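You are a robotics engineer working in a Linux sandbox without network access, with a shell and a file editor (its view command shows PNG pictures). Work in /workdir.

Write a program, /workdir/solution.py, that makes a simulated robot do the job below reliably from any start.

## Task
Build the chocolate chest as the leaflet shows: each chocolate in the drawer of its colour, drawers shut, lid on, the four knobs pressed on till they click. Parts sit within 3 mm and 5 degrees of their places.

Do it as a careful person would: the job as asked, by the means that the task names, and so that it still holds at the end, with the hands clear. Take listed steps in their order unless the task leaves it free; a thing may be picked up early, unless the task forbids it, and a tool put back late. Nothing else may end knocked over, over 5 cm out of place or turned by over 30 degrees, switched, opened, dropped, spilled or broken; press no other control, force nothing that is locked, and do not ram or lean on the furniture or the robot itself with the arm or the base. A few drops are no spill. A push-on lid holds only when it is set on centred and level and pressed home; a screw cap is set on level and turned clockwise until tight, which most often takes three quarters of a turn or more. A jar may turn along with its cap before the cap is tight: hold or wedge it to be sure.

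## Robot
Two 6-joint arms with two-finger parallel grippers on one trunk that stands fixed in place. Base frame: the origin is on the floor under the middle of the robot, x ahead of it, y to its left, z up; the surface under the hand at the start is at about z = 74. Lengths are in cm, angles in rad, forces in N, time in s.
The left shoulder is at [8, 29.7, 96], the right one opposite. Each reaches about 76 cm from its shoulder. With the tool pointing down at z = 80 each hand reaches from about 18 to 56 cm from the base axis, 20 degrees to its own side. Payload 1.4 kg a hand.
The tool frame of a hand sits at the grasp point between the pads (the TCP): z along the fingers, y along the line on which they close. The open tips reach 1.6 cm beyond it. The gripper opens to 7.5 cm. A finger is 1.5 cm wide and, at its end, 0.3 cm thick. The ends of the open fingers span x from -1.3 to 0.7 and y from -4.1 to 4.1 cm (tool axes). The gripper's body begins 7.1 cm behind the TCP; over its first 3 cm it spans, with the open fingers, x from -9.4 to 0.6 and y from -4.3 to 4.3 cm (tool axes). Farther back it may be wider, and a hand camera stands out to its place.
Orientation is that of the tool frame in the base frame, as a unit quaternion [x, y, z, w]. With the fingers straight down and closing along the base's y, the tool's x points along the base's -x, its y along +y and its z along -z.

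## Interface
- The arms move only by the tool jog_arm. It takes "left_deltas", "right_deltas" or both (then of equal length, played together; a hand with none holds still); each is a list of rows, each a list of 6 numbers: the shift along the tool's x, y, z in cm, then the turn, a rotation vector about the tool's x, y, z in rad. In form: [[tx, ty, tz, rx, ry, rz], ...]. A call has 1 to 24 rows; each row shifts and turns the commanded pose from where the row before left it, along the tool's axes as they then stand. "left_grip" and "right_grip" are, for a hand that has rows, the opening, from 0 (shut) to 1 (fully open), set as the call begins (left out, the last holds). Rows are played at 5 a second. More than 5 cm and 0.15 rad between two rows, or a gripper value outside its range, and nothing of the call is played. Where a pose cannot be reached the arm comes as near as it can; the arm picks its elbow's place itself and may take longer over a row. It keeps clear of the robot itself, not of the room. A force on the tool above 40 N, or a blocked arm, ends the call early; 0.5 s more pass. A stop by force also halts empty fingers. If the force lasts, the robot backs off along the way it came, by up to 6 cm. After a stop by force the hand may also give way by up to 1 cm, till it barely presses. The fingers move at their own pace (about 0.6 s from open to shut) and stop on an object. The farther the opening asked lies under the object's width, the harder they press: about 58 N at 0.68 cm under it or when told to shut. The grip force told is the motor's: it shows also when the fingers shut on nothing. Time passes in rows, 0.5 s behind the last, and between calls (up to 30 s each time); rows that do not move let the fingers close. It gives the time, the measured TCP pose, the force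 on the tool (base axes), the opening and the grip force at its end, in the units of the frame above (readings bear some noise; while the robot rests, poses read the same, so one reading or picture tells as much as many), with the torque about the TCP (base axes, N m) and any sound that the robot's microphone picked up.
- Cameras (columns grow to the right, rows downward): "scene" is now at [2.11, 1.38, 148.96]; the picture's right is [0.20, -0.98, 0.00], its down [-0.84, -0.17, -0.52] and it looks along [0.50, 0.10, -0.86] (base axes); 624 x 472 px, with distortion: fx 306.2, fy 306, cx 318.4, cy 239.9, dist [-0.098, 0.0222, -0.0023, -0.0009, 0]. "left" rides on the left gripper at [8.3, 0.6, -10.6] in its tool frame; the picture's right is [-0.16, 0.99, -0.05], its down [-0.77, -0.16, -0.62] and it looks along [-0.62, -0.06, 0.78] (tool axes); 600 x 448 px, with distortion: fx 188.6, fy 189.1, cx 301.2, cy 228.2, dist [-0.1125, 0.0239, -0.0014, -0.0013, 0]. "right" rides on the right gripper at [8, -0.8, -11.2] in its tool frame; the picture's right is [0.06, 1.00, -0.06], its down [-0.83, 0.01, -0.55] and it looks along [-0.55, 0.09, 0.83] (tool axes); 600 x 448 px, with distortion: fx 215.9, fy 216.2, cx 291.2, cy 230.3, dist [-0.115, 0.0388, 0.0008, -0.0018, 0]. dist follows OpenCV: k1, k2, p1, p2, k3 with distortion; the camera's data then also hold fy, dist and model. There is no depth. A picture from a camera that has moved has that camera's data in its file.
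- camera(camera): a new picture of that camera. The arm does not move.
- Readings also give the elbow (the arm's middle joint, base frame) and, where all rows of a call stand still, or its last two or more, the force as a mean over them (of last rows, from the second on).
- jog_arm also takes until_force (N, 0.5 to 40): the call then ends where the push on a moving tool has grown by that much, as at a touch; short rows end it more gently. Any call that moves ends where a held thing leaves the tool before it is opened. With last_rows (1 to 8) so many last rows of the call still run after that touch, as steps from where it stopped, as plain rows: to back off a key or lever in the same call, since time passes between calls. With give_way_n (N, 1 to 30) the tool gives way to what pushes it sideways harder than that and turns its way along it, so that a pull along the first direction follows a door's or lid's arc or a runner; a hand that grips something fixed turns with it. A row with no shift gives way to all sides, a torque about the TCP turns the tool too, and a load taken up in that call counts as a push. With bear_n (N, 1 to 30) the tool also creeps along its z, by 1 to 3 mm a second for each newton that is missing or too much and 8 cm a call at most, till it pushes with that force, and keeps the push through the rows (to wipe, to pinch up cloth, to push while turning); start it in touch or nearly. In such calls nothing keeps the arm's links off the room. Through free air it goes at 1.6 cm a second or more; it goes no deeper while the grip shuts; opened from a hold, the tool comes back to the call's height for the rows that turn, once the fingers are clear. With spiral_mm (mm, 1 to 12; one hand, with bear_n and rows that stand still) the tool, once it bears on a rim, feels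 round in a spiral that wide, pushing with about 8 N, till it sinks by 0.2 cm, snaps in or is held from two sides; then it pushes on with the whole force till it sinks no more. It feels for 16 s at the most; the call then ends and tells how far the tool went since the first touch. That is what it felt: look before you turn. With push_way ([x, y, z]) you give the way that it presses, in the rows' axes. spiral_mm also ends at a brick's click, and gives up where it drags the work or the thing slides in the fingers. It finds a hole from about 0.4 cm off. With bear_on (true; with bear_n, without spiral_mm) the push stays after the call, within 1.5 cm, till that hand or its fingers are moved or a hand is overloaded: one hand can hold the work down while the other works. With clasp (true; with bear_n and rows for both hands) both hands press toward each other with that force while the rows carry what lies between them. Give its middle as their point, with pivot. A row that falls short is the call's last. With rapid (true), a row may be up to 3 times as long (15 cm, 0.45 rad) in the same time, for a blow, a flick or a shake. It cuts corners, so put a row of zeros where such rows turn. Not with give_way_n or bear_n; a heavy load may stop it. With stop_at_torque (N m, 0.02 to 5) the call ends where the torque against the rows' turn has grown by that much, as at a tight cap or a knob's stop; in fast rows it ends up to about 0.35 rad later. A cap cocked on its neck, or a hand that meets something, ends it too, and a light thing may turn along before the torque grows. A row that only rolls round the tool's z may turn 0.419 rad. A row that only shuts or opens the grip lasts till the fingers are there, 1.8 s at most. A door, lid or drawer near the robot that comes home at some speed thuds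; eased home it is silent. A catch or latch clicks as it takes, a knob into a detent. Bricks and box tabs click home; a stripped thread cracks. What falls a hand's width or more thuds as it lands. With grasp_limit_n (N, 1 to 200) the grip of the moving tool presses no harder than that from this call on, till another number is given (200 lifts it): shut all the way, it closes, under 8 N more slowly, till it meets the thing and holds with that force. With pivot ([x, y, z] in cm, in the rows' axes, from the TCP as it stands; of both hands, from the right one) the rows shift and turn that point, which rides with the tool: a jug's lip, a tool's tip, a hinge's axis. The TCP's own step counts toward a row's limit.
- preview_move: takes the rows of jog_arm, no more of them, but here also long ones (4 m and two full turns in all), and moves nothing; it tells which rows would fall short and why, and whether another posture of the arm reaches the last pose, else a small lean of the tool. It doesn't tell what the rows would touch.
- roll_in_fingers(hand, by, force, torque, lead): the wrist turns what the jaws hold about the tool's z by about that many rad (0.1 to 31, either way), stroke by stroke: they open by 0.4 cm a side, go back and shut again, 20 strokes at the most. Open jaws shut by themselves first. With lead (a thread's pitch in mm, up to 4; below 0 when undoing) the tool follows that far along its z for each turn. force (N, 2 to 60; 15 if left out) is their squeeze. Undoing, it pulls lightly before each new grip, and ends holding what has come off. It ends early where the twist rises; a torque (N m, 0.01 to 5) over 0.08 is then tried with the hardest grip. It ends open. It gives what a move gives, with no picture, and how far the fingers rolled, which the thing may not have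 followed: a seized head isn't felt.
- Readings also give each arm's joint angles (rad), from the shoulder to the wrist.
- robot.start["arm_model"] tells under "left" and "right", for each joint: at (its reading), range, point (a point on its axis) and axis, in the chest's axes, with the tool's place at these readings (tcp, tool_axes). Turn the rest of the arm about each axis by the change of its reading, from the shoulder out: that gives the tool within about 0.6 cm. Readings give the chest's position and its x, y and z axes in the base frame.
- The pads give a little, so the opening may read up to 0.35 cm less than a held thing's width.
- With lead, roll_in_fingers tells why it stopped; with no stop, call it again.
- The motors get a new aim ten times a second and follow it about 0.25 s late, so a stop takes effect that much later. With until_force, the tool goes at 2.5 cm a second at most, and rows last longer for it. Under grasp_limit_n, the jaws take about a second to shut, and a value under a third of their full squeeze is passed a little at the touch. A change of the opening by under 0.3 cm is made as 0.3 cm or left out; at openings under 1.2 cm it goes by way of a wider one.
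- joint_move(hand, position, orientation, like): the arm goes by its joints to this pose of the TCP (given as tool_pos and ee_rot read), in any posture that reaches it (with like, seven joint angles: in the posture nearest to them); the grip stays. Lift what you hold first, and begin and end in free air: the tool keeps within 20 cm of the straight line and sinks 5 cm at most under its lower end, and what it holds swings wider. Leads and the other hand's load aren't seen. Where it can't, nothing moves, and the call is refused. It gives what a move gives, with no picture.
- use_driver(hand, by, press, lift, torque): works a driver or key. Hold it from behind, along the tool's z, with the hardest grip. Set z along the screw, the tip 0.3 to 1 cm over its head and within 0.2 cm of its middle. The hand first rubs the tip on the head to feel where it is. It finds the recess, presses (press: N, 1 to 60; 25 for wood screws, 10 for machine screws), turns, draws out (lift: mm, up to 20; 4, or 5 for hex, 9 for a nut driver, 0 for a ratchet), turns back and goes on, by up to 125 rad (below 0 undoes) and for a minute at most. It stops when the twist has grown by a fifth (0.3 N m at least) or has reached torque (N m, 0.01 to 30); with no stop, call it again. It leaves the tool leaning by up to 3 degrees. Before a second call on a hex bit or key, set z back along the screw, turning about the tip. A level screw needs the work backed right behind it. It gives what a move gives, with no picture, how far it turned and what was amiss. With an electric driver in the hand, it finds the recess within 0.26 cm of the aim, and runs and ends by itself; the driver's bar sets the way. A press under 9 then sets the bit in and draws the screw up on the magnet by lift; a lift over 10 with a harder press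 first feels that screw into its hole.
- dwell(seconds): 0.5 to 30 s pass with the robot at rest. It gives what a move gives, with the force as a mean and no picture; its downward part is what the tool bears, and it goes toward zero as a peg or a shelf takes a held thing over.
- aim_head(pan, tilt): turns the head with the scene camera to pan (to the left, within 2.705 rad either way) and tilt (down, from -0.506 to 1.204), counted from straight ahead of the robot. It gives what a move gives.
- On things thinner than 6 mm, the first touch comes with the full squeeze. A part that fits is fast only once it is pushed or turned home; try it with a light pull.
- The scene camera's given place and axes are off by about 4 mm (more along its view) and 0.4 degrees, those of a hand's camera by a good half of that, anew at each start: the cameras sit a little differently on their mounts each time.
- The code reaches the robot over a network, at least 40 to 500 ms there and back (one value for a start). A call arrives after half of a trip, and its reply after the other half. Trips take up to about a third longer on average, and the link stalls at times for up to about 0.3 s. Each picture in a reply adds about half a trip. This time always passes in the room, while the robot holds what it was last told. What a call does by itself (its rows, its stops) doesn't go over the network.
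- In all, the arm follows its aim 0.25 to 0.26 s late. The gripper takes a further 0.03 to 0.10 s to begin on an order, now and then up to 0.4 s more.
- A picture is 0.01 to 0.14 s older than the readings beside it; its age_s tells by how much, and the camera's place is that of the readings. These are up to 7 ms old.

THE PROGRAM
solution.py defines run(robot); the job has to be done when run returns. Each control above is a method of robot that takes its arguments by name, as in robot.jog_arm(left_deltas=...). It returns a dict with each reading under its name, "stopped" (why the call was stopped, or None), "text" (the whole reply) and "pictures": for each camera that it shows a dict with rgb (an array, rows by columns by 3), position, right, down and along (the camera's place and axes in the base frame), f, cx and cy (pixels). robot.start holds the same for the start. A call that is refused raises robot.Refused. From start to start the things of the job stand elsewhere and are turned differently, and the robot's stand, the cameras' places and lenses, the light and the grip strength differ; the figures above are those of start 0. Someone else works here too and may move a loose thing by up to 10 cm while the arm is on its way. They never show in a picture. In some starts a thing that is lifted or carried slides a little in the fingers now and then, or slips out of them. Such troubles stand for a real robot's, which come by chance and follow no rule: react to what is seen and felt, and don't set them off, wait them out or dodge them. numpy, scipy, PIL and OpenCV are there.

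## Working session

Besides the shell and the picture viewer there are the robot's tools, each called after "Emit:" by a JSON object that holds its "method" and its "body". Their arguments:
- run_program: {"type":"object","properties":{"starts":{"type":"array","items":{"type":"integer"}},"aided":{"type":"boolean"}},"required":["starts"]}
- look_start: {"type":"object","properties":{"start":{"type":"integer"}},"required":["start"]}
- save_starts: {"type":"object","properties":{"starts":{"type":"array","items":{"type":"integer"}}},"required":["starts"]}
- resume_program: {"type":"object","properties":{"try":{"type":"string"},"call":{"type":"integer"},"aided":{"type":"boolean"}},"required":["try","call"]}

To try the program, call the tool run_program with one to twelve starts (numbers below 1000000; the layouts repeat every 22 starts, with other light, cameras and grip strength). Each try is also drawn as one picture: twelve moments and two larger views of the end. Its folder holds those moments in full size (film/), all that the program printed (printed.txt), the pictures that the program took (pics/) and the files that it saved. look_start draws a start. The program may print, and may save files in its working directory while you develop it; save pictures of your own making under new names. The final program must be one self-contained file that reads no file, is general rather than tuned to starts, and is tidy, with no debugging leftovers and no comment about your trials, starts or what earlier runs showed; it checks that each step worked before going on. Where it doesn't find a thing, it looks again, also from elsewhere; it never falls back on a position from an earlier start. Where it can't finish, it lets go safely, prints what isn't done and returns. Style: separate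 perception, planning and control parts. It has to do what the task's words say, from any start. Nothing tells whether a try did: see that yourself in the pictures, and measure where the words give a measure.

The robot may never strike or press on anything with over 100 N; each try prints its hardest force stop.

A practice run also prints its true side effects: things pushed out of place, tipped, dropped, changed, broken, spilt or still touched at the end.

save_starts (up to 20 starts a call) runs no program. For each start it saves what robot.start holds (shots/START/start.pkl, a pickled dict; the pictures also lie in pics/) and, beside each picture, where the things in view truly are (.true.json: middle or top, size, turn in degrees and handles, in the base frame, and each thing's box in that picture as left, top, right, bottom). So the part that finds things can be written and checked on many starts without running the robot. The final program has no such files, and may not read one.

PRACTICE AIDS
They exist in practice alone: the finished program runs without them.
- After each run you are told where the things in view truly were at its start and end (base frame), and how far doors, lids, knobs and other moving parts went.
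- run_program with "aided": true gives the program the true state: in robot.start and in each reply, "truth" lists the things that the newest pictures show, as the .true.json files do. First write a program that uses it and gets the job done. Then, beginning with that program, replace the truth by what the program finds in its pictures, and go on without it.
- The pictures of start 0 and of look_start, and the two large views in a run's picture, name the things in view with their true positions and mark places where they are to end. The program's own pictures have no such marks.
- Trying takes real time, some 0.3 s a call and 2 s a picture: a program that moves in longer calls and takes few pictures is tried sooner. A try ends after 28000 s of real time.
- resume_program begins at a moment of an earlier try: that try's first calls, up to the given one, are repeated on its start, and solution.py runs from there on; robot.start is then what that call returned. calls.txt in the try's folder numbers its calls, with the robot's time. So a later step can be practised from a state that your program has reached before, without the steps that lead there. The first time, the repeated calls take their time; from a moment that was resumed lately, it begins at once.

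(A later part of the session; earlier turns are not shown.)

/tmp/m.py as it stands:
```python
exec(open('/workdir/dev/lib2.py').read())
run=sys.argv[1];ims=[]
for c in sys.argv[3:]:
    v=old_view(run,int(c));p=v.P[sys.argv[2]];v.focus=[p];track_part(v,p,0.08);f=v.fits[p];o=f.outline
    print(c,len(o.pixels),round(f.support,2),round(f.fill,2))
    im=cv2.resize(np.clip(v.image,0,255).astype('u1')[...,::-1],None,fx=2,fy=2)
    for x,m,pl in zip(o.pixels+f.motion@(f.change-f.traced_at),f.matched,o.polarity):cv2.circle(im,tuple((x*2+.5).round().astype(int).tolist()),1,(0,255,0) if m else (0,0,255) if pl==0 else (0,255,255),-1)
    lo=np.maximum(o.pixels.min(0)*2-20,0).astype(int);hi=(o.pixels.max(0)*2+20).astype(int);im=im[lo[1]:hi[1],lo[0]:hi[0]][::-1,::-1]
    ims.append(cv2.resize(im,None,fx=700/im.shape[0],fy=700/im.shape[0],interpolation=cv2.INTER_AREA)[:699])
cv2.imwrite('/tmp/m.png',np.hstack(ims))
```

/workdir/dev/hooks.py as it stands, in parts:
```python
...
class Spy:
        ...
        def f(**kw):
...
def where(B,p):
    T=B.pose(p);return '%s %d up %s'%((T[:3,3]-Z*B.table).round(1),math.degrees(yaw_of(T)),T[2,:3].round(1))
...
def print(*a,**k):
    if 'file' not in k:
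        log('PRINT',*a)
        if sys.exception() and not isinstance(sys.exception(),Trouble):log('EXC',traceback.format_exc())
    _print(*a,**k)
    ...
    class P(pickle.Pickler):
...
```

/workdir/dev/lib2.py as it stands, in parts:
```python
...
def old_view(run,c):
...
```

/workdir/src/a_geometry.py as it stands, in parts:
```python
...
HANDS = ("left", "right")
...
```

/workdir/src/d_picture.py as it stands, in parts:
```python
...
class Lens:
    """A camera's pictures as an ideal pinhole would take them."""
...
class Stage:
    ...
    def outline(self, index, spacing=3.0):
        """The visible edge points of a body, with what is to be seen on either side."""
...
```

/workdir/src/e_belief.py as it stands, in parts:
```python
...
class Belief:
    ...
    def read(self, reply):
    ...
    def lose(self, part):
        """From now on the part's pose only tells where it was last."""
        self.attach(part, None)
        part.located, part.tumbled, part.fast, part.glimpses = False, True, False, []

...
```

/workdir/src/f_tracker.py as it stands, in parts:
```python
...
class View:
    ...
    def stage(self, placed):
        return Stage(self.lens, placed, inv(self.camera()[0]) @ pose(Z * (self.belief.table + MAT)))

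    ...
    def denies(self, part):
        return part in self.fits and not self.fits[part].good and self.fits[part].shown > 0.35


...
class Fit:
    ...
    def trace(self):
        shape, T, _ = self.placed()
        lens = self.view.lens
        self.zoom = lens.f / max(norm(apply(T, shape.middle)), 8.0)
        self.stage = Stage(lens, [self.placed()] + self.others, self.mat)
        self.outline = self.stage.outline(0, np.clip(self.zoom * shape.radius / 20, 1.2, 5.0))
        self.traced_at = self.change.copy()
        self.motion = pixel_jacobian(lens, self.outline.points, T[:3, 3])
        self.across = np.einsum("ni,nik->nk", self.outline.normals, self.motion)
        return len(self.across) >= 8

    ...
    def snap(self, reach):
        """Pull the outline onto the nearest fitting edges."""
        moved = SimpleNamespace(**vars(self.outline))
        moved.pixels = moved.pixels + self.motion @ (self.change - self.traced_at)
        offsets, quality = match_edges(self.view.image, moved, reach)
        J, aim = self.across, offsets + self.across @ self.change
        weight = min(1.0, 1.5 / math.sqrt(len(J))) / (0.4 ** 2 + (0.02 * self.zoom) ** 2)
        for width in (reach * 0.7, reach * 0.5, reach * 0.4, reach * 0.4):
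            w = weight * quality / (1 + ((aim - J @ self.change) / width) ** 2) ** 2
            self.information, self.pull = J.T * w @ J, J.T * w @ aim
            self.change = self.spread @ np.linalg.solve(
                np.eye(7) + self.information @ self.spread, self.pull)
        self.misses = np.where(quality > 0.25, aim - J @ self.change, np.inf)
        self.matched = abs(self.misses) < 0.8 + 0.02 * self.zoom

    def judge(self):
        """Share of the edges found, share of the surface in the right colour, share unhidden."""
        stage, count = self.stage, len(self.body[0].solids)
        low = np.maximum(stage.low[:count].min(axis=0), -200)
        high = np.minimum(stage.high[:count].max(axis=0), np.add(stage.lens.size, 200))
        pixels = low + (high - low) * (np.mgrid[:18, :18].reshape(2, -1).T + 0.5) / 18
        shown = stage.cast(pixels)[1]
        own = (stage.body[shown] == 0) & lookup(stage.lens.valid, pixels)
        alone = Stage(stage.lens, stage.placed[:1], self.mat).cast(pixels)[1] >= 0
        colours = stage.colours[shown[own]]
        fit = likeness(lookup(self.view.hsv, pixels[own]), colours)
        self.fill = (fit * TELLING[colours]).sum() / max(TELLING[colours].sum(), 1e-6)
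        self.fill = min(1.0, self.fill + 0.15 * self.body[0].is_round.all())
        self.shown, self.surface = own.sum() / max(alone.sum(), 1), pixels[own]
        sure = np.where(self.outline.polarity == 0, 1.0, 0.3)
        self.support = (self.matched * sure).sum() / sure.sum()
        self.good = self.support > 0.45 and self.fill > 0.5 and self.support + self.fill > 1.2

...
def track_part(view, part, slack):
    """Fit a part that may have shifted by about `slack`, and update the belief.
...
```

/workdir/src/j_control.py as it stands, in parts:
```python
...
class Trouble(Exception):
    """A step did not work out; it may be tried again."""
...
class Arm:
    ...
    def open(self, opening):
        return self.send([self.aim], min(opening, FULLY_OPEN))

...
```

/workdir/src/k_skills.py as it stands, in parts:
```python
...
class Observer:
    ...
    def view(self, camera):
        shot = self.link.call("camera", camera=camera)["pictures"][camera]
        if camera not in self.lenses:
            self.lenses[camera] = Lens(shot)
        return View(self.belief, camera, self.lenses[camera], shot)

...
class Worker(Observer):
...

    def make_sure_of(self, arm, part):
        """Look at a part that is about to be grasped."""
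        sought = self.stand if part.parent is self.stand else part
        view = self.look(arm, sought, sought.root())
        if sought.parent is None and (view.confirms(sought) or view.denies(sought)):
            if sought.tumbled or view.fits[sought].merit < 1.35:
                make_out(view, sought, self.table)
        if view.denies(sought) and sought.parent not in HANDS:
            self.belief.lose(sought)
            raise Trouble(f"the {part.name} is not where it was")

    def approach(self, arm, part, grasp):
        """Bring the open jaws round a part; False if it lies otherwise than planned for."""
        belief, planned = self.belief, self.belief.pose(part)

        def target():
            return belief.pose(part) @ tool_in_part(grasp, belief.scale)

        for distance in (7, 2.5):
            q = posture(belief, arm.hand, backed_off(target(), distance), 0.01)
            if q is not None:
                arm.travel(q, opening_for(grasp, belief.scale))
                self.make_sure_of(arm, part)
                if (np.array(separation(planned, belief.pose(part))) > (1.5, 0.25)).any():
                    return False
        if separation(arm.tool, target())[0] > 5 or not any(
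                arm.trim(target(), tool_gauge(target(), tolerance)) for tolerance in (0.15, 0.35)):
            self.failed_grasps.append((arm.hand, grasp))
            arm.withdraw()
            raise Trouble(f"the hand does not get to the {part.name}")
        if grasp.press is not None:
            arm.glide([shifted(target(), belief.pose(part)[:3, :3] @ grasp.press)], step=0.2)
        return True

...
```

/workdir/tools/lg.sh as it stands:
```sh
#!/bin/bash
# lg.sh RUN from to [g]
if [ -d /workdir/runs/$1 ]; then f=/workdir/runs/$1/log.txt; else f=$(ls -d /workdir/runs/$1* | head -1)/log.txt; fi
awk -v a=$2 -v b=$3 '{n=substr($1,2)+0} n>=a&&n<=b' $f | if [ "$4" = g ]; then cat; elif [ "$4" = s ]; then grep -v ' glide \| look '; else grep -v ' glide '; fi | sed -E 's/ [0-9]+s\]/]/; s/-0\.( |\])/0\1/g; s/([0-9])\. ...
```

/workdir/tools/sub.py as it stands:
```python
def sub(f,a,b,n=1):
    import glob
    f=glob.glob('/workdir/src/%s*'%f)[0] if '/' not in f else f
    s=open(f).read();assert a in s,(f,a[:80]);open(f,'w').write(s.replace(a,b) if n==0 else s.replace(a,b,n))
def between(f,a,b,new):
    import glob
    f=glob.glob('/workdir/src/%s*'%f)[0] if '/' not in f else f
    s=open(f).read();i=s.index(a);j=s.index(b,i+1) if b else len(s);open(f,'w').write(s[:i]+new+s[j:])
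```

View /tmp/m.png

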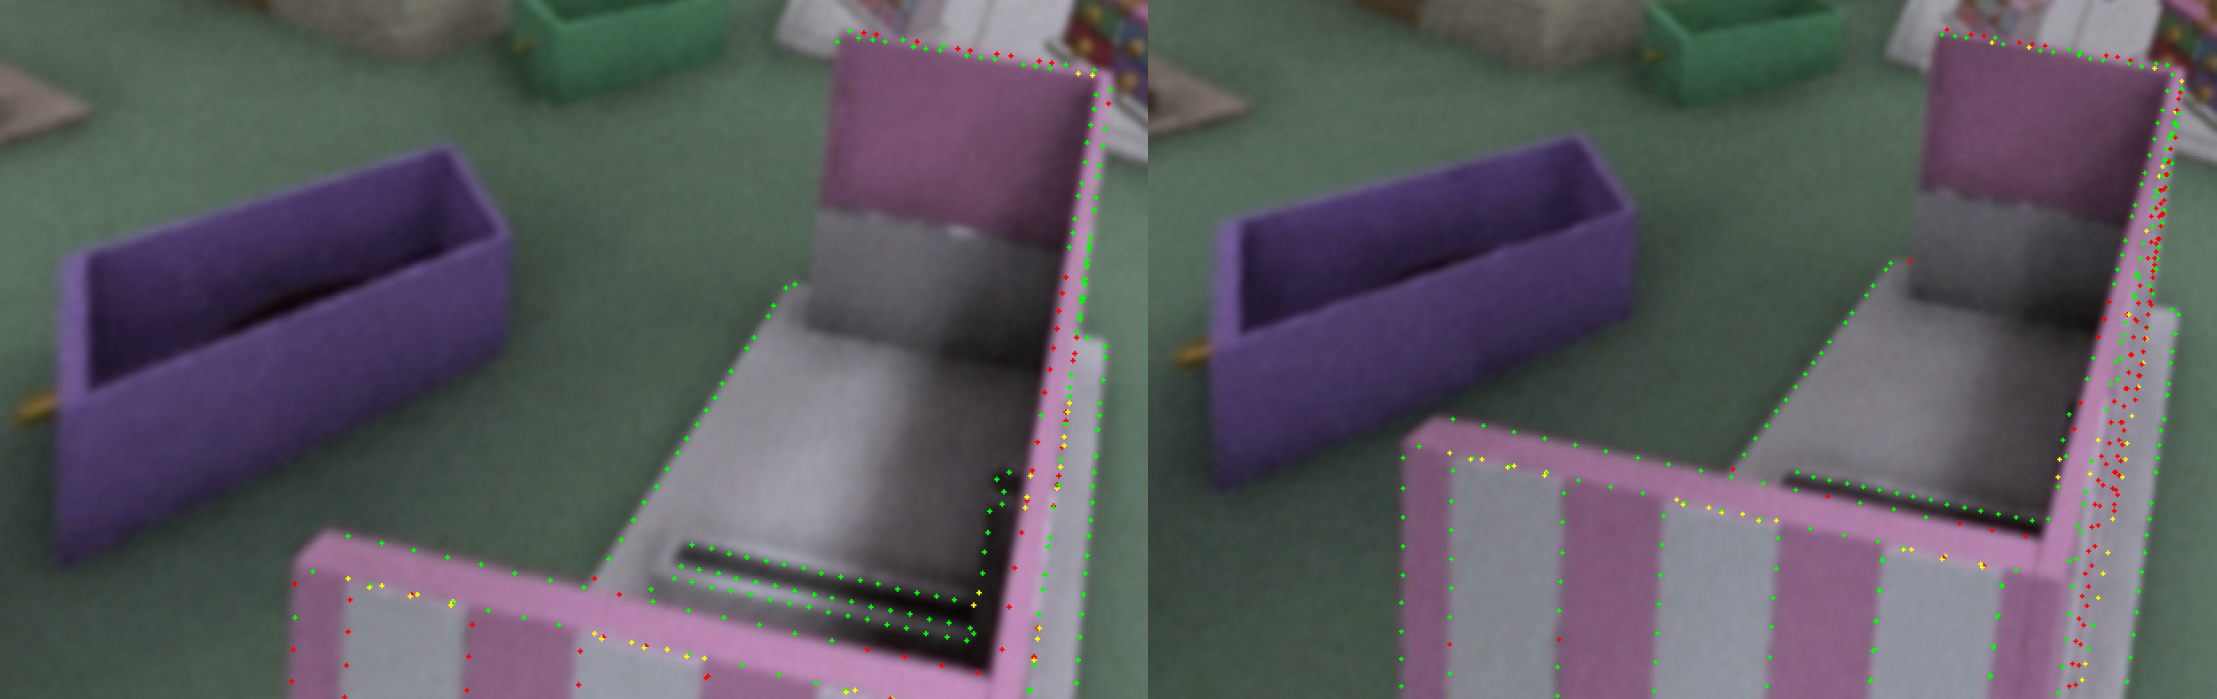

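```bash
cd /workdir && python3 - <<'E'
exec(open('tools/sub.py').read())
sub('f_','''        self.matched = abs(self.misses) < 0.8 + 0.02 * self.zoom
''','''        zoom = np.maximum(self.view.lens.f / self.outline.points[:, 2] - 5, self.zoom)
        self.matched = abs(self.misses) < 0.8 + 0.02 * zoom
''')
sub('f_','''        sure = np.where(self.outline.polarity == 0, 1.0, 0.3)
''','''        _, cell, crowd = np.unique(self.outline.pixels // self.spacing @ (1, 1j),
                                   return_inverse=True, return_counts=True)
        sure = np.where(self.outline.polarity == 0, 1.0, 0.3) * self.outline.points[:, 2] / crowd[cell]
''')
sub('f_','''        self.outline = self.stage.outline(0, np.clip(self.zoom * shape.radius / 20, 1.2, 5.0))
''','''        self.spacing = np.clip(self.zoom * shape.radius / 20, 1.2, 5.0)
        self.outline = self.stage.outline(0, self.spacing)
''')
sub('k_','''    def make_sure_of(self, arm, part):
        """Look at a part that is about to be grasped."""''','''    def is_still_there(self, arm, part):
        """Look at a part that is about to be grasped."""''')
sub('k_','''        if view.denies(sought) and sought.parent not in HANDS:
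            self.belief.lose(sought)
            raise Trouble(f"the {part.name} is not where it was")
''','''        if view.denies(sought) and sought.parent not in HANDS:
            if view.fits[sought].support < 0.3 or view.fits[sought].fill < 0.7:
                self.belief.lose(sought)
        return sought.located
''')
sub('k_','''                self.make_sure_of(arm, part)
''','''                if not self.is_still_there(arm, part):
                    self.failed_grasps.append((arm.hand, grasp))
                    raise Trouble(f"the {part.name} is not where it was")
''')
E
python3 /tmp/m.py 045_start28 carcass 112 127 124; sed -n 24,275p src/g_search.py
```

```text
112 668 0.45 0.84
127 688 0.51 0.75
124 763 0.88 0.88
def on_level(view, pixels, height):
    """Where the pixels' rays meet the level `height` above the table."""
    camera = view.camera()[0]
    rays = view.lens.rays(pixels) @ camera[:3, :3].T
    drop = view.belief.table + height - camera[2, 3]
    return camera[:3, 3] + rays * drop / np.minimum(rays[..., 2:], -1e-3)


def table_outline(view):
    """The corners of the green table top, as far as the view shows it."""
    green = view.colour_map(COLOUR["table"], 1) * view.lens.valid[::2, ::2] > 0.6
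    green = cv2.morphologyEx(green.astype("u1"), cv2.MORPH_OPEN, np.ones((3, 3), "u1"))
    brightness = view.hsv[::2, ::2, 2]
    green &= brightness > 0.55 * (brightness * green).sum() / (green.sum() + 1)
    _, labels, stats, _ = cv2.connectedComponentsWithStats(green)
    areas = stats[1:, cv2.CC_STAT_AREA]
    large = np.isin(labels, 1 + np.nonzero(areas > areas.sum() / 20)[0])
    spots = on_level(view, np.argwhere(large)[:, ::-1] * 2, 0)[:, :2]
    spots = np.vstack([spots[norm(spots - WORK_AREA.mean(axis=0), axis=1) < 70], WORK_AREA])
    return cv2.convexHull(spots.astype("f4"))


def side_wall(outline):
    """The plane, facing the robot, of the wall along the table's left edge."""
    sideways = min((rot_z(yaw)[:, 1] for yaw in np.linspace(-0.6, 0.6, 121)),
                   key=lambda way: np.ptp(outline @ way[:2]))
    return np.append(-sideways, (outline @ sideways[:2]).max() - 1.0)


def inside(outline, point):
    return cv2.pointPolygonTest(outline, (float(point[0]), float(point[1])), True)


def blobs(view, colour, placed, join=0):
    """Middles and areas of the patches of a colour that no known body accounts for."""
    known = np.zeros(view.image.shape[:2], "u1")
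    for shape, T, scale in placed:
        for piece in shape.solids:
            if piece.colour == colour or piece.colour >= COLOUR["wood"]:
                corners = apply(T, piece.corners * scale)
                if (corners[:, 2] > NEAR).sum() > 2:
                    pixels = view.lens.project(corners[corners[:, 2] > NEAR])
                    cv2.fillConvexPoly(known, cv2.convexHull(pixels.round().astype("i4")), 1)
    mask = (view.colour_map(colour) > 0.5) & view.lens.valid
    mask = (mask & (cv2.dilate(known, np.ones((3, 3), "u1")) == 0)).astype("u1")
    mask = cv2.morphologyEx(mask, cv2.MORPH_CLOSE if join > 0 else cv2.MORPH_OPEN,
                            np.ones((abs(join) + 1,) * 2, "u1"))
    _, _, stats, middles = cv2.connectedComponentsWithStats(mask)
    return middles[1:], stats[1:, cv2.CC_STAT_AREA]


def match_shapes(view, shape, colour, others, poses, middle):
    """Slide the shape at each pose over the picture; gives overlaps and poses."""
    lens, back, scale = view.lens, inv(view.camera()[0]), view.belief.scale
    centre, depth = lens.project(apply(back, middle)), apply(back, middle)[2]
    corners = np.vstack([apply(back @ T, shape.boxes.reshape(-1, 3) * scale) for T in poses])
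    if corners[:, 2].min() < NEAR:
        return []
    step = max(abs(lens.project(corners) - centre).max() / 13, 0.4)
    level = int(np.clip(math.log2(step) + 0.3, 0, 4))
    window, patch = (centre + np.mgrid[-n:n + 1, -n:n + 1].T * step for n in (27, 17))
    near = [b for b in others if may_hide((shape, back @ poses[0], 2 * scale), b)]
    stage = view.stage(near or others[:1])
    distance, shown = (a.reshape(55, 55) for a in stage.cast(window.reshape(-1, 2))[:2])
    open_view = ((distance > depth) & lookup(lens.valid, window)).astype("f4")
    bare = open_view * (shown < 0)
    mat = bare * sample(view.colour_map(COLOUR["table"], level), window / 2 ** level)
    charts, found = {}, []

    def overlap(chart, mask):
        return cv2.matchTemplate(chart, mask.astype("f4"), cv2.TM_CCORR)

    for T in poses:
        model = view.stage([(shape, back @ T, scale)])
        colours = model.colours[model.cast(patch.reshape(-1, 2))[1]].reshape(35, 35)
        weights = np.where(colours == COLOUR["table"], 0, TELLING[colours])
        hits = 0
        for c in {colour, *np.unique(colours[weights > 0])}:
            if c not in charts:
                charts[c] = (sample(view.colour_map(c, level), window / 2 ** level) * open_view
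                             * (stage.colours[shown] != c))
            hits = hits + overlap(charts[c], weights * (colours == c))
        body = (colours != COLOUR["table"]).astype("u1")
        rim = (cv2.dilate(body, np.ones((9, 9), "u1")) - body) * TELLING[colour]
        score = hits / (overlap(0.3 + 0.7 * open_view, weights) + overlap(charts[colour], rim) + 1)
        score *= overlap(mat, rim) >= 0.25 * overlap(bare, rim) - 4
        _, best, _, place = cv2.minMaxLoc(score)
        spot = on_level(view, centre + (np.array(place) - 10) * step, middle[2] - view.belief.table)
        found.append((best, shifted(T, spot - middle)))
    return found


def sightings(view, part, shape, others, table):
    """Pixels where a patch of the part's colour and of a likely size lies over the table."""
    corners = shape.boxes[shape.colours == part.colour].reshape(-1, 3)
    size = np.prod(np.ptp(corners, axis=0).clip(1.5) * view.belief.scale) ** (1 / 3)
    join = {"carcass": 6, "lid": 6, "shelf": -3}.get(part.kind, 0)
    for pixel, area in zip(*blobs(view, part.colour, others, join)):
        spot = on_level(view, pixel, shape.middle[2])
        share = area / (size * view.lens.f / apply(inv(view.camera()[0]), spot)[2]) ** 2
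        if area >= 6 and 0.1 < share < 6 and inside(table, spot) > -1:
            yield pixel


def headings(part, R):
    """The turn R at all yaws in which the part looks different."""
    level = abs(R[2, 2]) > 0.99
    count = 24 if not level or part.kind == "carcass" else 1 if part.is_round else 12
    return [rot_z(k * math.pi / 12) @ R for k in range(count)]


def levels_under(view, pixel, others):
    """Heights of what a thing that is seen at a pixel may lie on: the table, or other parts."""
    pixels, camera = pixel + np.mgrid[-6:7:6, -6:7:6].reshape(2, -1).T, view.camera()[0]
    depth, shown, normals = view.stage(others).cast(pixels)
    heights = apply(camera, view.lens.rays(pixels) * depth[:, None])[:, 2] - view.belief.table
    return {0.0, *heights[(shown >= 0) & (normals @ camera[2, :3] > 0.99) & (heights < 12)].round(1)}


def sign_of_foot(view, part, T):
    """From -1 to 1: whether a round part at T (in the camera's frame) shows its foot, if it should.

    A knob has its dark socket there, and a chocolate is evenly lit.
    """
    angles = np.arange(12) * math.pi / 6
    rings = np.c_[np.cos(angles), np.sin(angles), 0 * angles] * np.c_[[0.1, 0.35, 0.62, 0.8]][..., None]
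    pixels = view.lens.project(apply(T, rings * part.shape.high[0] * view.belief.scale))
    light = np.log(sample(view.hsv, pixels)[..., 2] + 10)
    if part.kind == "knob":
        sign = ramp(np.median(light[2]) - light[0].min(), 0.1, 0.4)
    else:
        sign = ramp(light.std(), 0.12, 0.04)
    return (2 * sign - 1) * ramp(unit(T[:3, 3]) @ T[:3, 2], 0.3, 0.6)


Guess = namedtuple("Guess", "score merit pose askew")
FOOT_WEIGHT = {"knob": 0.3, "chocolate": 0.12}


def weigh(view, part, shape, others, T, overlap, askew):
    """Fit a shape from the pose T on. Unless askew, it keeps its height and its side up."""
    belief, back = view.belief, inv(view.camera()[0])
    doubt = [0.9, 0.9, 0.9, 0.18, 0.18, 0.18] if askew else [0.6, 0.6, 0.3, 0.01, 0.01, 0.12]
    loose = np.vstack([adjoint(back @ pose(apply(T, shape.middle))) * doubt, np.zeros(6)])
    spread = loose @ loose.T + np.diag([0] * 6 + [belief.cov[0, 0]])
    fit = Fit(view, (shape, back @ T, belief.scale), others, spread)
    found = inv(back) @ fit.placed()[1]
    if not askew:
        pixel = view.lens.project(apply(back, found[:3, 3]))
        found = pose(on_level(view, pixel, T[2, 3] - belief.table),
                     rot_z(yaw_of(found @ inv(T))) @ T[:3, :3])
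    hint = FOOT_WEIGHT[part.kind] * sign_of_foot(view, part, fit.placed()[1]) if part.is_round else 0
    return Guess(fit.merit + overlap / 2 + hint, fit.merit, found, askew)


def guesses(view, part, table, turns):
    """Poses in which a view may show a part that lies in one of some ways, or (None) askew."""
    belief, scale, shape = view.belief, view.belief.scale, joined(view.belief.pieces(part))
    others = [body for thing, body in view.bodies().items() if thing not in belief.family(part)]
    groups = ([headings(part, R) for R in turns] if turns
              else Rotation.random(1200, random_state=0).as_matrix().reshape(4, -1, 3, 3))
    pixels, matches = list(sightings(view, part, shape, others, table)), []
    if part.located:
        expected = view.lens.project(apply(view.bodies()[part][1], shape.middle * scale))
        pixels = sorted(pixels, key=lambda pixel: norm(pixel - expected))[:1]
    for pixel, group in itertools.product(pixels, groups):
        rise = np.mean([apply(resting(shape, R, scale), shape.middle * scale)[2] for R in group[:20]])
        levels = levels_under(view, pixel, others) if turns else (0.5, 3.5, 7)
        for level in levels if part.tumbled else [0]:
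            middle = on_level(view, pixel, level + rise)
            poses = [pose(middle - R @ shape.middle * scale, R) for R in group]
            found = match_shapes(view, shape, part.colour, others, poses, middle)
            matches += sorted(found, key=lambda match: -match[0])[:6 if turns else 15]
    matches = sorted(matches, key=lambda match: -match[0])[:8 * len(turns) if turns else 60]
    if part.located and matches and not turns:
        matches.append((matches[0][0], belief.pose(part)))
    weighed = [weigh(view, part, shape, others, T, overlap, not turns)
               for overlap, T in matches if overlap > 0.45]
    return [guess for guess in weighed if guess.merit]


def adopt(view, part, guess):
    sigma = ANY_WAY * 0.6 if guess.askew else ON_TABLE * 0.8
    view.belief.put(part, None, shifted(guess.pose, -Z * view.belief.table), sigma)
    part.facing = 0.0
    track_part(view, part, 0.0)


def find(view, part, table):
    """Search a view for a part that stands upright."""
    found = guesses(view, part, table, [UPRIGHT])
    if found:
        adopt(view, part, max(found, key=lambda guess: guess.score))


def is_alike(part, T, U):
    """Whether two poses of a part are about the same, as far as its outline tells."""
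    _, along, up = np.sum(T[:3, :3] * U[:3, :3], axis=0)
    return (norm(apply(T, part.shape.middle) - apply(U, part.shape.middle)) < 1.2
            and (abs(up) if part.kind == "divider" else up) > 0.92
            and (part.is_round or abs(along) > 0.95))


def gap_to_others(belief, part, T, shrink=0.0):
    """The distance, up to 1 cm, from a part at T that is made smaller by `shrink` to the others."""
    scale = belief.scale * (1 - shrink / part.shape.radius)
    body = part.shape, T @ pose(part.shape.middle * (belief.scale - scale)), scale
    return min(gap_between(body, (p.shape, belief.pose(p), belief.scale), 1.0)
               for p in belief.located() if p.root() is not part)


def make_out(view, part, table):
    """Search a close view for a part that may lie in any way.

    Plain ways get the preference, and so do those that the last views have shown, too.
    """
    def rank(guess):
        earlier = [max([1.3] + [old.score for old in olds if is_alike(part, old.pose, guess.pose)])
                   for olds in part.glimpses]
        plain = (0.1 if part.tumbled else 0.3) * (tilt_of(guess.pose) < 0.1) - 0.2 * guess.askew
        overlaps = gap_to_others(belief, part, guess.pose, 0.8) < -0.05
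        return np.mean([guess.score, *earlier]) + plain - 0.4 * overlaps

    belief = view.belief
    found = guesses(view, part, table, [UPRIGHT, *TIPPED[part.kind]])
    if part.tumbled and not part.is_round and all(guess.merit < 1.6 for guess in found):
        found += [guess for guess in guesses(view, part, table, None)
                  if guess.merit > 1.3 and gap_to_others(belief, part, guess.pose) < 0.8]
    if found:
        best, part.glimpses = max(found, key=rank), [found, *part.glimpses[:2]]
        if not (part.located and view.confirms(part) and is_alike(part, belief.pose(part), best.pose)):
            adopt(view, part, best)
    return part.located and view.confirms(part)


def spot_in_drawer(view, part, drawer):
    """Where in an open drawer a patch like a small part stands out; None if nowhere."""
    placed, lens = view.bodies(), view.lens
    placed.pop(part, None)
    spots = np.mgrid[-2.2:2.3:0.2, -2.8:2.9:0.2, 1.7:2].reshape(3, -1).T
    points = apply(placed[drawer][1], spots * view.belief.scale)
    depth = view.stage(list(placed.values())).cast(lens.project(points))[0]
    seen = lens.sees(points) & (depth > points[:, 2])
    hsv = lookup(view.hsv, lens.project(points[seen]))
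    vivid, choices = likeness(hsv, part.colour) * vividness(hsv), [(0.14, None)]
    for spot in spots[::3]:
        apart = norm(spots[seen] - spot, axis=1) / part.shape.high[0]
        patch, rest = vivid[apart < 0.7], vivid[apart > 1.25]
        if len(patch) > 25 * part.shape.high[0] ** 2 and len(rest) > 120:
            choices.append((patch.mean() - np.percentile(rest, 80), spot))
    return max(choices, key=lambda choice: choice[0])[1]
```

```bash
cd /workdir && grep -n "class Lens" -A48 src/d_picture.py; python3 - <<'E'
exec(open('/workdir/dev/lib2.py').read())
v=old_view('045_start28',112);p=v.P['carcass'];v.focus=[p];track_part(v,p,0.08);f=v.fits[p];o=f.outline
print(v.image.shape,o.pixels.min(0),o.pixels.max(0),f.matched.mean(),f.spacing)
H=np.histogram2d(*o.pixels[~f.matched].T[::-1],bins=[np.arange(0,300,40),np.arange(200,620,40)])[0];print(H.astype(int))
H=np.histogram2d(*o.pixels[f.matched].T[::-1],bins=[np.arange(0,300,40),np.arange(200,620,40)])[0];print(H.astype(int))
E
```

```text
19:class Lens:
20-    """A camera's pictures as an ideal pinhole would take them."""
21-
22-    def __init__(self, shot):
23-        height, width = shot["rgb"].shape[:2]
24-        self.f = shot["f"]
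25-        self.centre = np.array([shot["cx"], shot["cy"]]) + BORDER
26-        self.size = (width + 2 * BORDER, height + 2 * BORDER)
27-        real = np.array([[self.f, 0, shot["cx"]], [0, shot.get("fy", self.f), shot["cy"]], [0, 0, 1]])
28-        ideal = np.array([[self.f, 0, self.centre[0]], [0, self.f, self.centre[1]], [0, 0, 1]])
29-        self.maps = cv2.initUndistortRectifyMap(real, np.array(shot.get("dist", [0.0] * 5)), None,
30-                                                ideal, self.size, cv2.CV_32FC1)
31-        self.valid = ((self.maps[0] > 3) & (self.maps[0] < width - 4)
32-                      & (self.maps[1] > 3) & (self.maps[1] < height - 4))
33-        self.gain = np.ones(3, np.float32)
34-        self.balance(shot)
35-
36-    def balance(self, shot):
37-        """Take out the colour cast, by the green of the table."""
38-        spots = np.c_[WORK_AREA, np.full(len(WORK_AREA), TABLE_HEIGHT)]
39-        points = apply(inv(camera_pose(shot)), spots)
40-        flat = cv2.blur(cv2.remap(np.asarray(shot["rgb"], "f4"), *self.maps, cv2.INTER_LINEAR), (5, 5))
41-        pixels = lookup(flat, self.project(points[self.sees(points)])) + 1
42-        pixels = pixels[(pixels[:, 1] > 50) & (pixels[:, 1] < 245)]
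43-        if len(pixels) < 30:
44-            return
45-        tint = np.log(pixels[:, ::2] / pixels[:, 1:2])
46-        alike = norm(tint[:, None] - tint, axis=2) < 0.06
47-        common = alike.sum(axis=1) > 0.4 * alike.sum(axis=1).max()
48-        green = tint[common][tint[common].sum(axis=1).argmin()]
49-        for _ in range(4):
50-            green = np.median(tint[norm(tint - green, axis=1) < 0.1], axis=0)
51-        red, blue = np.exp(TABLE_TINT - green)
52-        self.gain = np.array([red, 1, blue], np.float32)
53-
54-    def develop(self, rgb):
55-        flat = cv2.remap(np.asarray(rgb, np.float32), *self.maps, cv2.INTER_LINEAR,
56-                         borderMode=cv2.BORDER_REPLICATE)
57-        glare = ramp(flat.min(axis=2, keepdims=True), 225, 250)
58-        return (flat + np.maximum(flat - 235, 0) * 1.5) * (self.gain + (1 - self.gain) * glare)
59-
60-    def project(self, points):
61-        return points[..., :2] / np.maximum(points[..., 2:], 1e-3) * self.f + self.centre
62-
63-    def rays(self, pixels):
64-        flat = (np.asarray(pixels, float) - self.centre) / self.f
65-        return np.concatenate([flat, np.ones_like(flat[..., :1])], axis=-1)
66-
67-    def sees(self, points):
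(508, 660, 3) [ 317.36 -307.81] [621.34 187.94] 0.3592814371257485 5.0
[[ 0  0  0 12  5  4 10  8  5  0]
 [ 0  0  0 18  0  0  0  0  0  0]
 [ 0  0  0 12  0  0  0  0  0  0]
 [ 0  0  0  0  0  0  0  0  0  0]
 [ 0  0  1  7  4  0  0  0  0  0]
 [ 0  0  0  0  0  0  0  0  0  0]
 [ 0  0  0  0  0  0  0  0  0  0]]
[[ 0  0  0 17 25 26  8  6  8  0]
 [ 0  0  0 23  0  6  5  1  2  0]
 [ 0  0  3 19  0 10  0  0  0  0]
 [ 0  0  1 18  0  0  0  0  0  0]
 [ 0  0  2 11 10  0  0  0  0  0]
 [ 0  0  0  0  0  0  0  0  0  0]
 [ 0  0  0  0  0  0  0  0  0  0]]
```

```bash
cd /workdir && sed -n 67,70p src/d_picture.py; grep -n "def lookup" -A6 src/*.py; grep -n "^BORDER" src/*.py; python3 - <<'E'
exec(open('/workdir/dev/lib2.py').read())
n=0;tot=0
for f in sorted(glob.glob('/workdir/shots/*/start.pkl')):
    st=pickle.load(open(f,'rb'))
    for c in ('left','right','scene'):
        L=Lens(st['pictures'][c]);v=L.valid;b=v[0].sum()+v[-1].sum()+v[:,0].sum()+v[:,-1].sum();tot+=1;n+=b>0
print(n,tot)
E
```

```text
    def sees(self, points):
        return (points[..., 2] > NEAR) & lookup(self.valid, self.project(points))


src/d_picture.py:71:def lookup(image, pixels):
src/d_picture.py-72-    column = np.clip(pixels[..., 0] + 0.5, 0, image.shape[1] - 1).astype(int)
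src/d_picture.py-73-    row = np.clip(pixels[..., 1] + 0.5, 0, image.shape[0] - 1).astype(int)
src/d_picture.py-74-    return image[row, column]
src/d_picture.py-75-
src/d_picture.py-76-
src/d_picture.py-77-def sample(image, pixels):
src/d_picture.py:7:BORDER = 30
42 144
```

```bash
cd /workdir && python3 - <<'E'
exec(open('tools/sub.py').read())
sub('d_','''        self.valid = ((self.maps[0] > 3) & (self.maps[0] < width - 4)
                      & (self.maps[1] > 3) & (self.maps[1] < height - 4))
''','''        columns, rows = (chart[3:-3, 3:-3] for chart in self.maps)
        self.valid = np.pad((columns > 3) & (columns < width - 4) & (rows > 3) & (rows < height - 4), 3)
''')
E
python3 /tmp/m.py 045_start28 carcass 112 127 124;  tools/lg.sh 045_start27 99 108 | cut -c1-170;tools/lg.sh 045_start26 177 216 | cut -c1-150|grep -v "look [lr] [^|]*$";  tools/lg.sh 045_start30 178 183 | cut -c1-170; python3 tools/ov.py 045_start26 1.2 440 4 189 210 213 216; cp /tmp/ov.png /tmp/a.png;  python3 tools/ov.py 045_start27 1.2 440 4 99 102 105;cp /tmp/ov.png /tmp/b.png; python3 tools/ov.py 045_start30 1.2 440 1 183; python3 -c "
import cv2,numpy as np
a,b,c=[cv2.imread('/tmp/%s.png'%n) for n in ('a','b','ov')];b[:,-c.shape[1]:]=c;cv2.imwrite('/tmp/ov.png',np.vstack([a,b]))"
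```

```text
112 296 0.79 0.91
127 411 0.65 0.93
124 763 0.88 0.88
[99] look l [0 -0.2 -0.2 0 -0.1 0] 5
[99] FIND divider True 1.38 [55 30.1 4.2] -83 up [0.5 0.1 -0.9] askew:2.04 -100:0.9 41s true (1.4, -86.0, 32)
[99] LOOKAT [55 29 77]
[102] look l [-0.4 0 -0.4 0 -0.1 0] 5 | divider 1 0.87 0.96 0.99 [-6.4 -7.1 11.9 3.5 1.5 2.2]
[102] FIND divider True 1.44 [55.6 30.1 2.8] -86 up [0.5 0 -0.8] askew:1.7 -100:1.32 001:0.96 9s true (0.4, -86.0, 32)
[105] look l [-0.7 -0.1 -0.2 0 0.1 0.1] 7 | divider 1 0.94 0.93 0.45 [0.3 0.5 -0.5 0.3 -0.2 0]
[107] PRINT Setback: there is no way to grasp the divider.
[177] DROP divider [56.6 20.3 12.7] 113 up [-0.1 0.1 1]
[177] PRINT Setback: dropped divider.
[180] SURVEY missing ['divider'] wall [-0.24 -0.97 0 76.01] off []
[180] LOOKAT [65 43 77]
[183] look l [0.4 -0.1 -0.1 0 -0.2 0.2] 3 | divider 0 0.30 0.24 1.00 [0 0 0 0 0 0] | stand 1 0.87 0.94 0.83 [0.1 0.1 0 0 0 0]
[186] SURVEY missing ['divider'] wall [-0.24 -0.97 0 76.01] off []
[186] LOOKAT [59 24 76]
[189] FIND divider True 1.6 [67.3 38.2 6.6] -171 up [-0.6 -0.8 -0.1] askew:2.14 001:1.57 36s true (17.4, -60.0, 11)
[189] LOOKAT [68 37 81]
[192] look l [-0.6 -0.1 0 0 -0.1 -0.1] 4 | divider 0 0.22 0.76 1.00 [0 0 -0.1 0 0 0]
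[192] FIND divider False askew:2.14 001:1.57 10s true (17.4, -60.0, 11)
[192] LOOKAT [80 10 76]
[195] FIND divider False askew:2.14 001:1.57 46s true (17.4, -60.0, 11)
[195] LOOKAT [84 8 76]
[199] FIND divider False askew:2.14 001:1.57 7s true (17.4, -60.0, 11)
[199] LOOKAT [79 -7 76]
[203] FIND divider False askew:2.14 001:1.57 29s true (17.4, -60.0, 11)
[203] LOOKAT [94 -12 76]
[207] FIND divider False askew:1.71 001:1.12 44s true (0.9, -60.0, 11)
[207] LOOKAT [65 43 76]
[210] FIND divider True 1.21 [57.7 23.2 0] 119 up [0 0 1] 001:1.95 -100:1.39 0s true (0.2, -60.0, 11)
[210] LOOKAT [58 23 76]
[213] look l [0 0 0.2 -0.1 0.1 -0.1] 6 | divider 1 0.73 0.88 0.69 [0.1 -0.1 0 0 0 0.1]
[213] FIND divider True 1.07 [57.7 23.2 0] 119 up [0 0 1] askew:1.86 001:1.37 -100:1.33 8s true (0.2, -60.0, 11)
[213] PICK divider left faces [0 -1.2 2.7] 42 0 at [57.7 23.2 0] 119 up [0 0 1]
[216] look l [0.3 -0.5 -0.1 0.1 -0.1 0.1] 6 | divider 0 0.48 0.64 0.96 [0 0 0 0 0 0]
[216] FIND divider False 001:1.13 5s true (1.4, -60.0, 11)
[216] PRINT Setback: the divider is not where it was.
[178] look l [0.2 0 0.2 -0.1 0.1 0] 6 | divider 1 0.93 0.95 1.00 [-0.8 1 4 -1.2 -0.4 -0.5]
[178] FIND divider True 1.72 [39.9 3.9 0.7] -110 up [-0.1 0.2 1] askew:1.99 001:1.64 8s true (1.1, -111.0, 13)
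[178] PICK divider left faces [0 0 2.7] 42 0 at [39.9 3.9 0.7] -110 up [-0.1 0.2 1]
[181] look l [1 -0.8 -0.7 0.2 -0.1 0.1] 6 | divider 1 0.85 0.77 1.00 [0.2 0 -1.1 -0.3 0.1 -0.2]
[181] FIND divider True 1.42 [40 3.9 0.6] -110 up [-0.1 0.2 1] 001:1.32 5s true (1.1, -111.0, 13)
[183] look l [0.8 -0.4 -0.2 0.1 0 0] 7 | divider 1 0.82 0.62 1.00 [0.1 0 -0.2 0.1 0 0]
[183] FIND divider False 001:1.44 3s true (4.8, -111.0, 13)
[183] PRINT Setback: the divider is not where it was.
```

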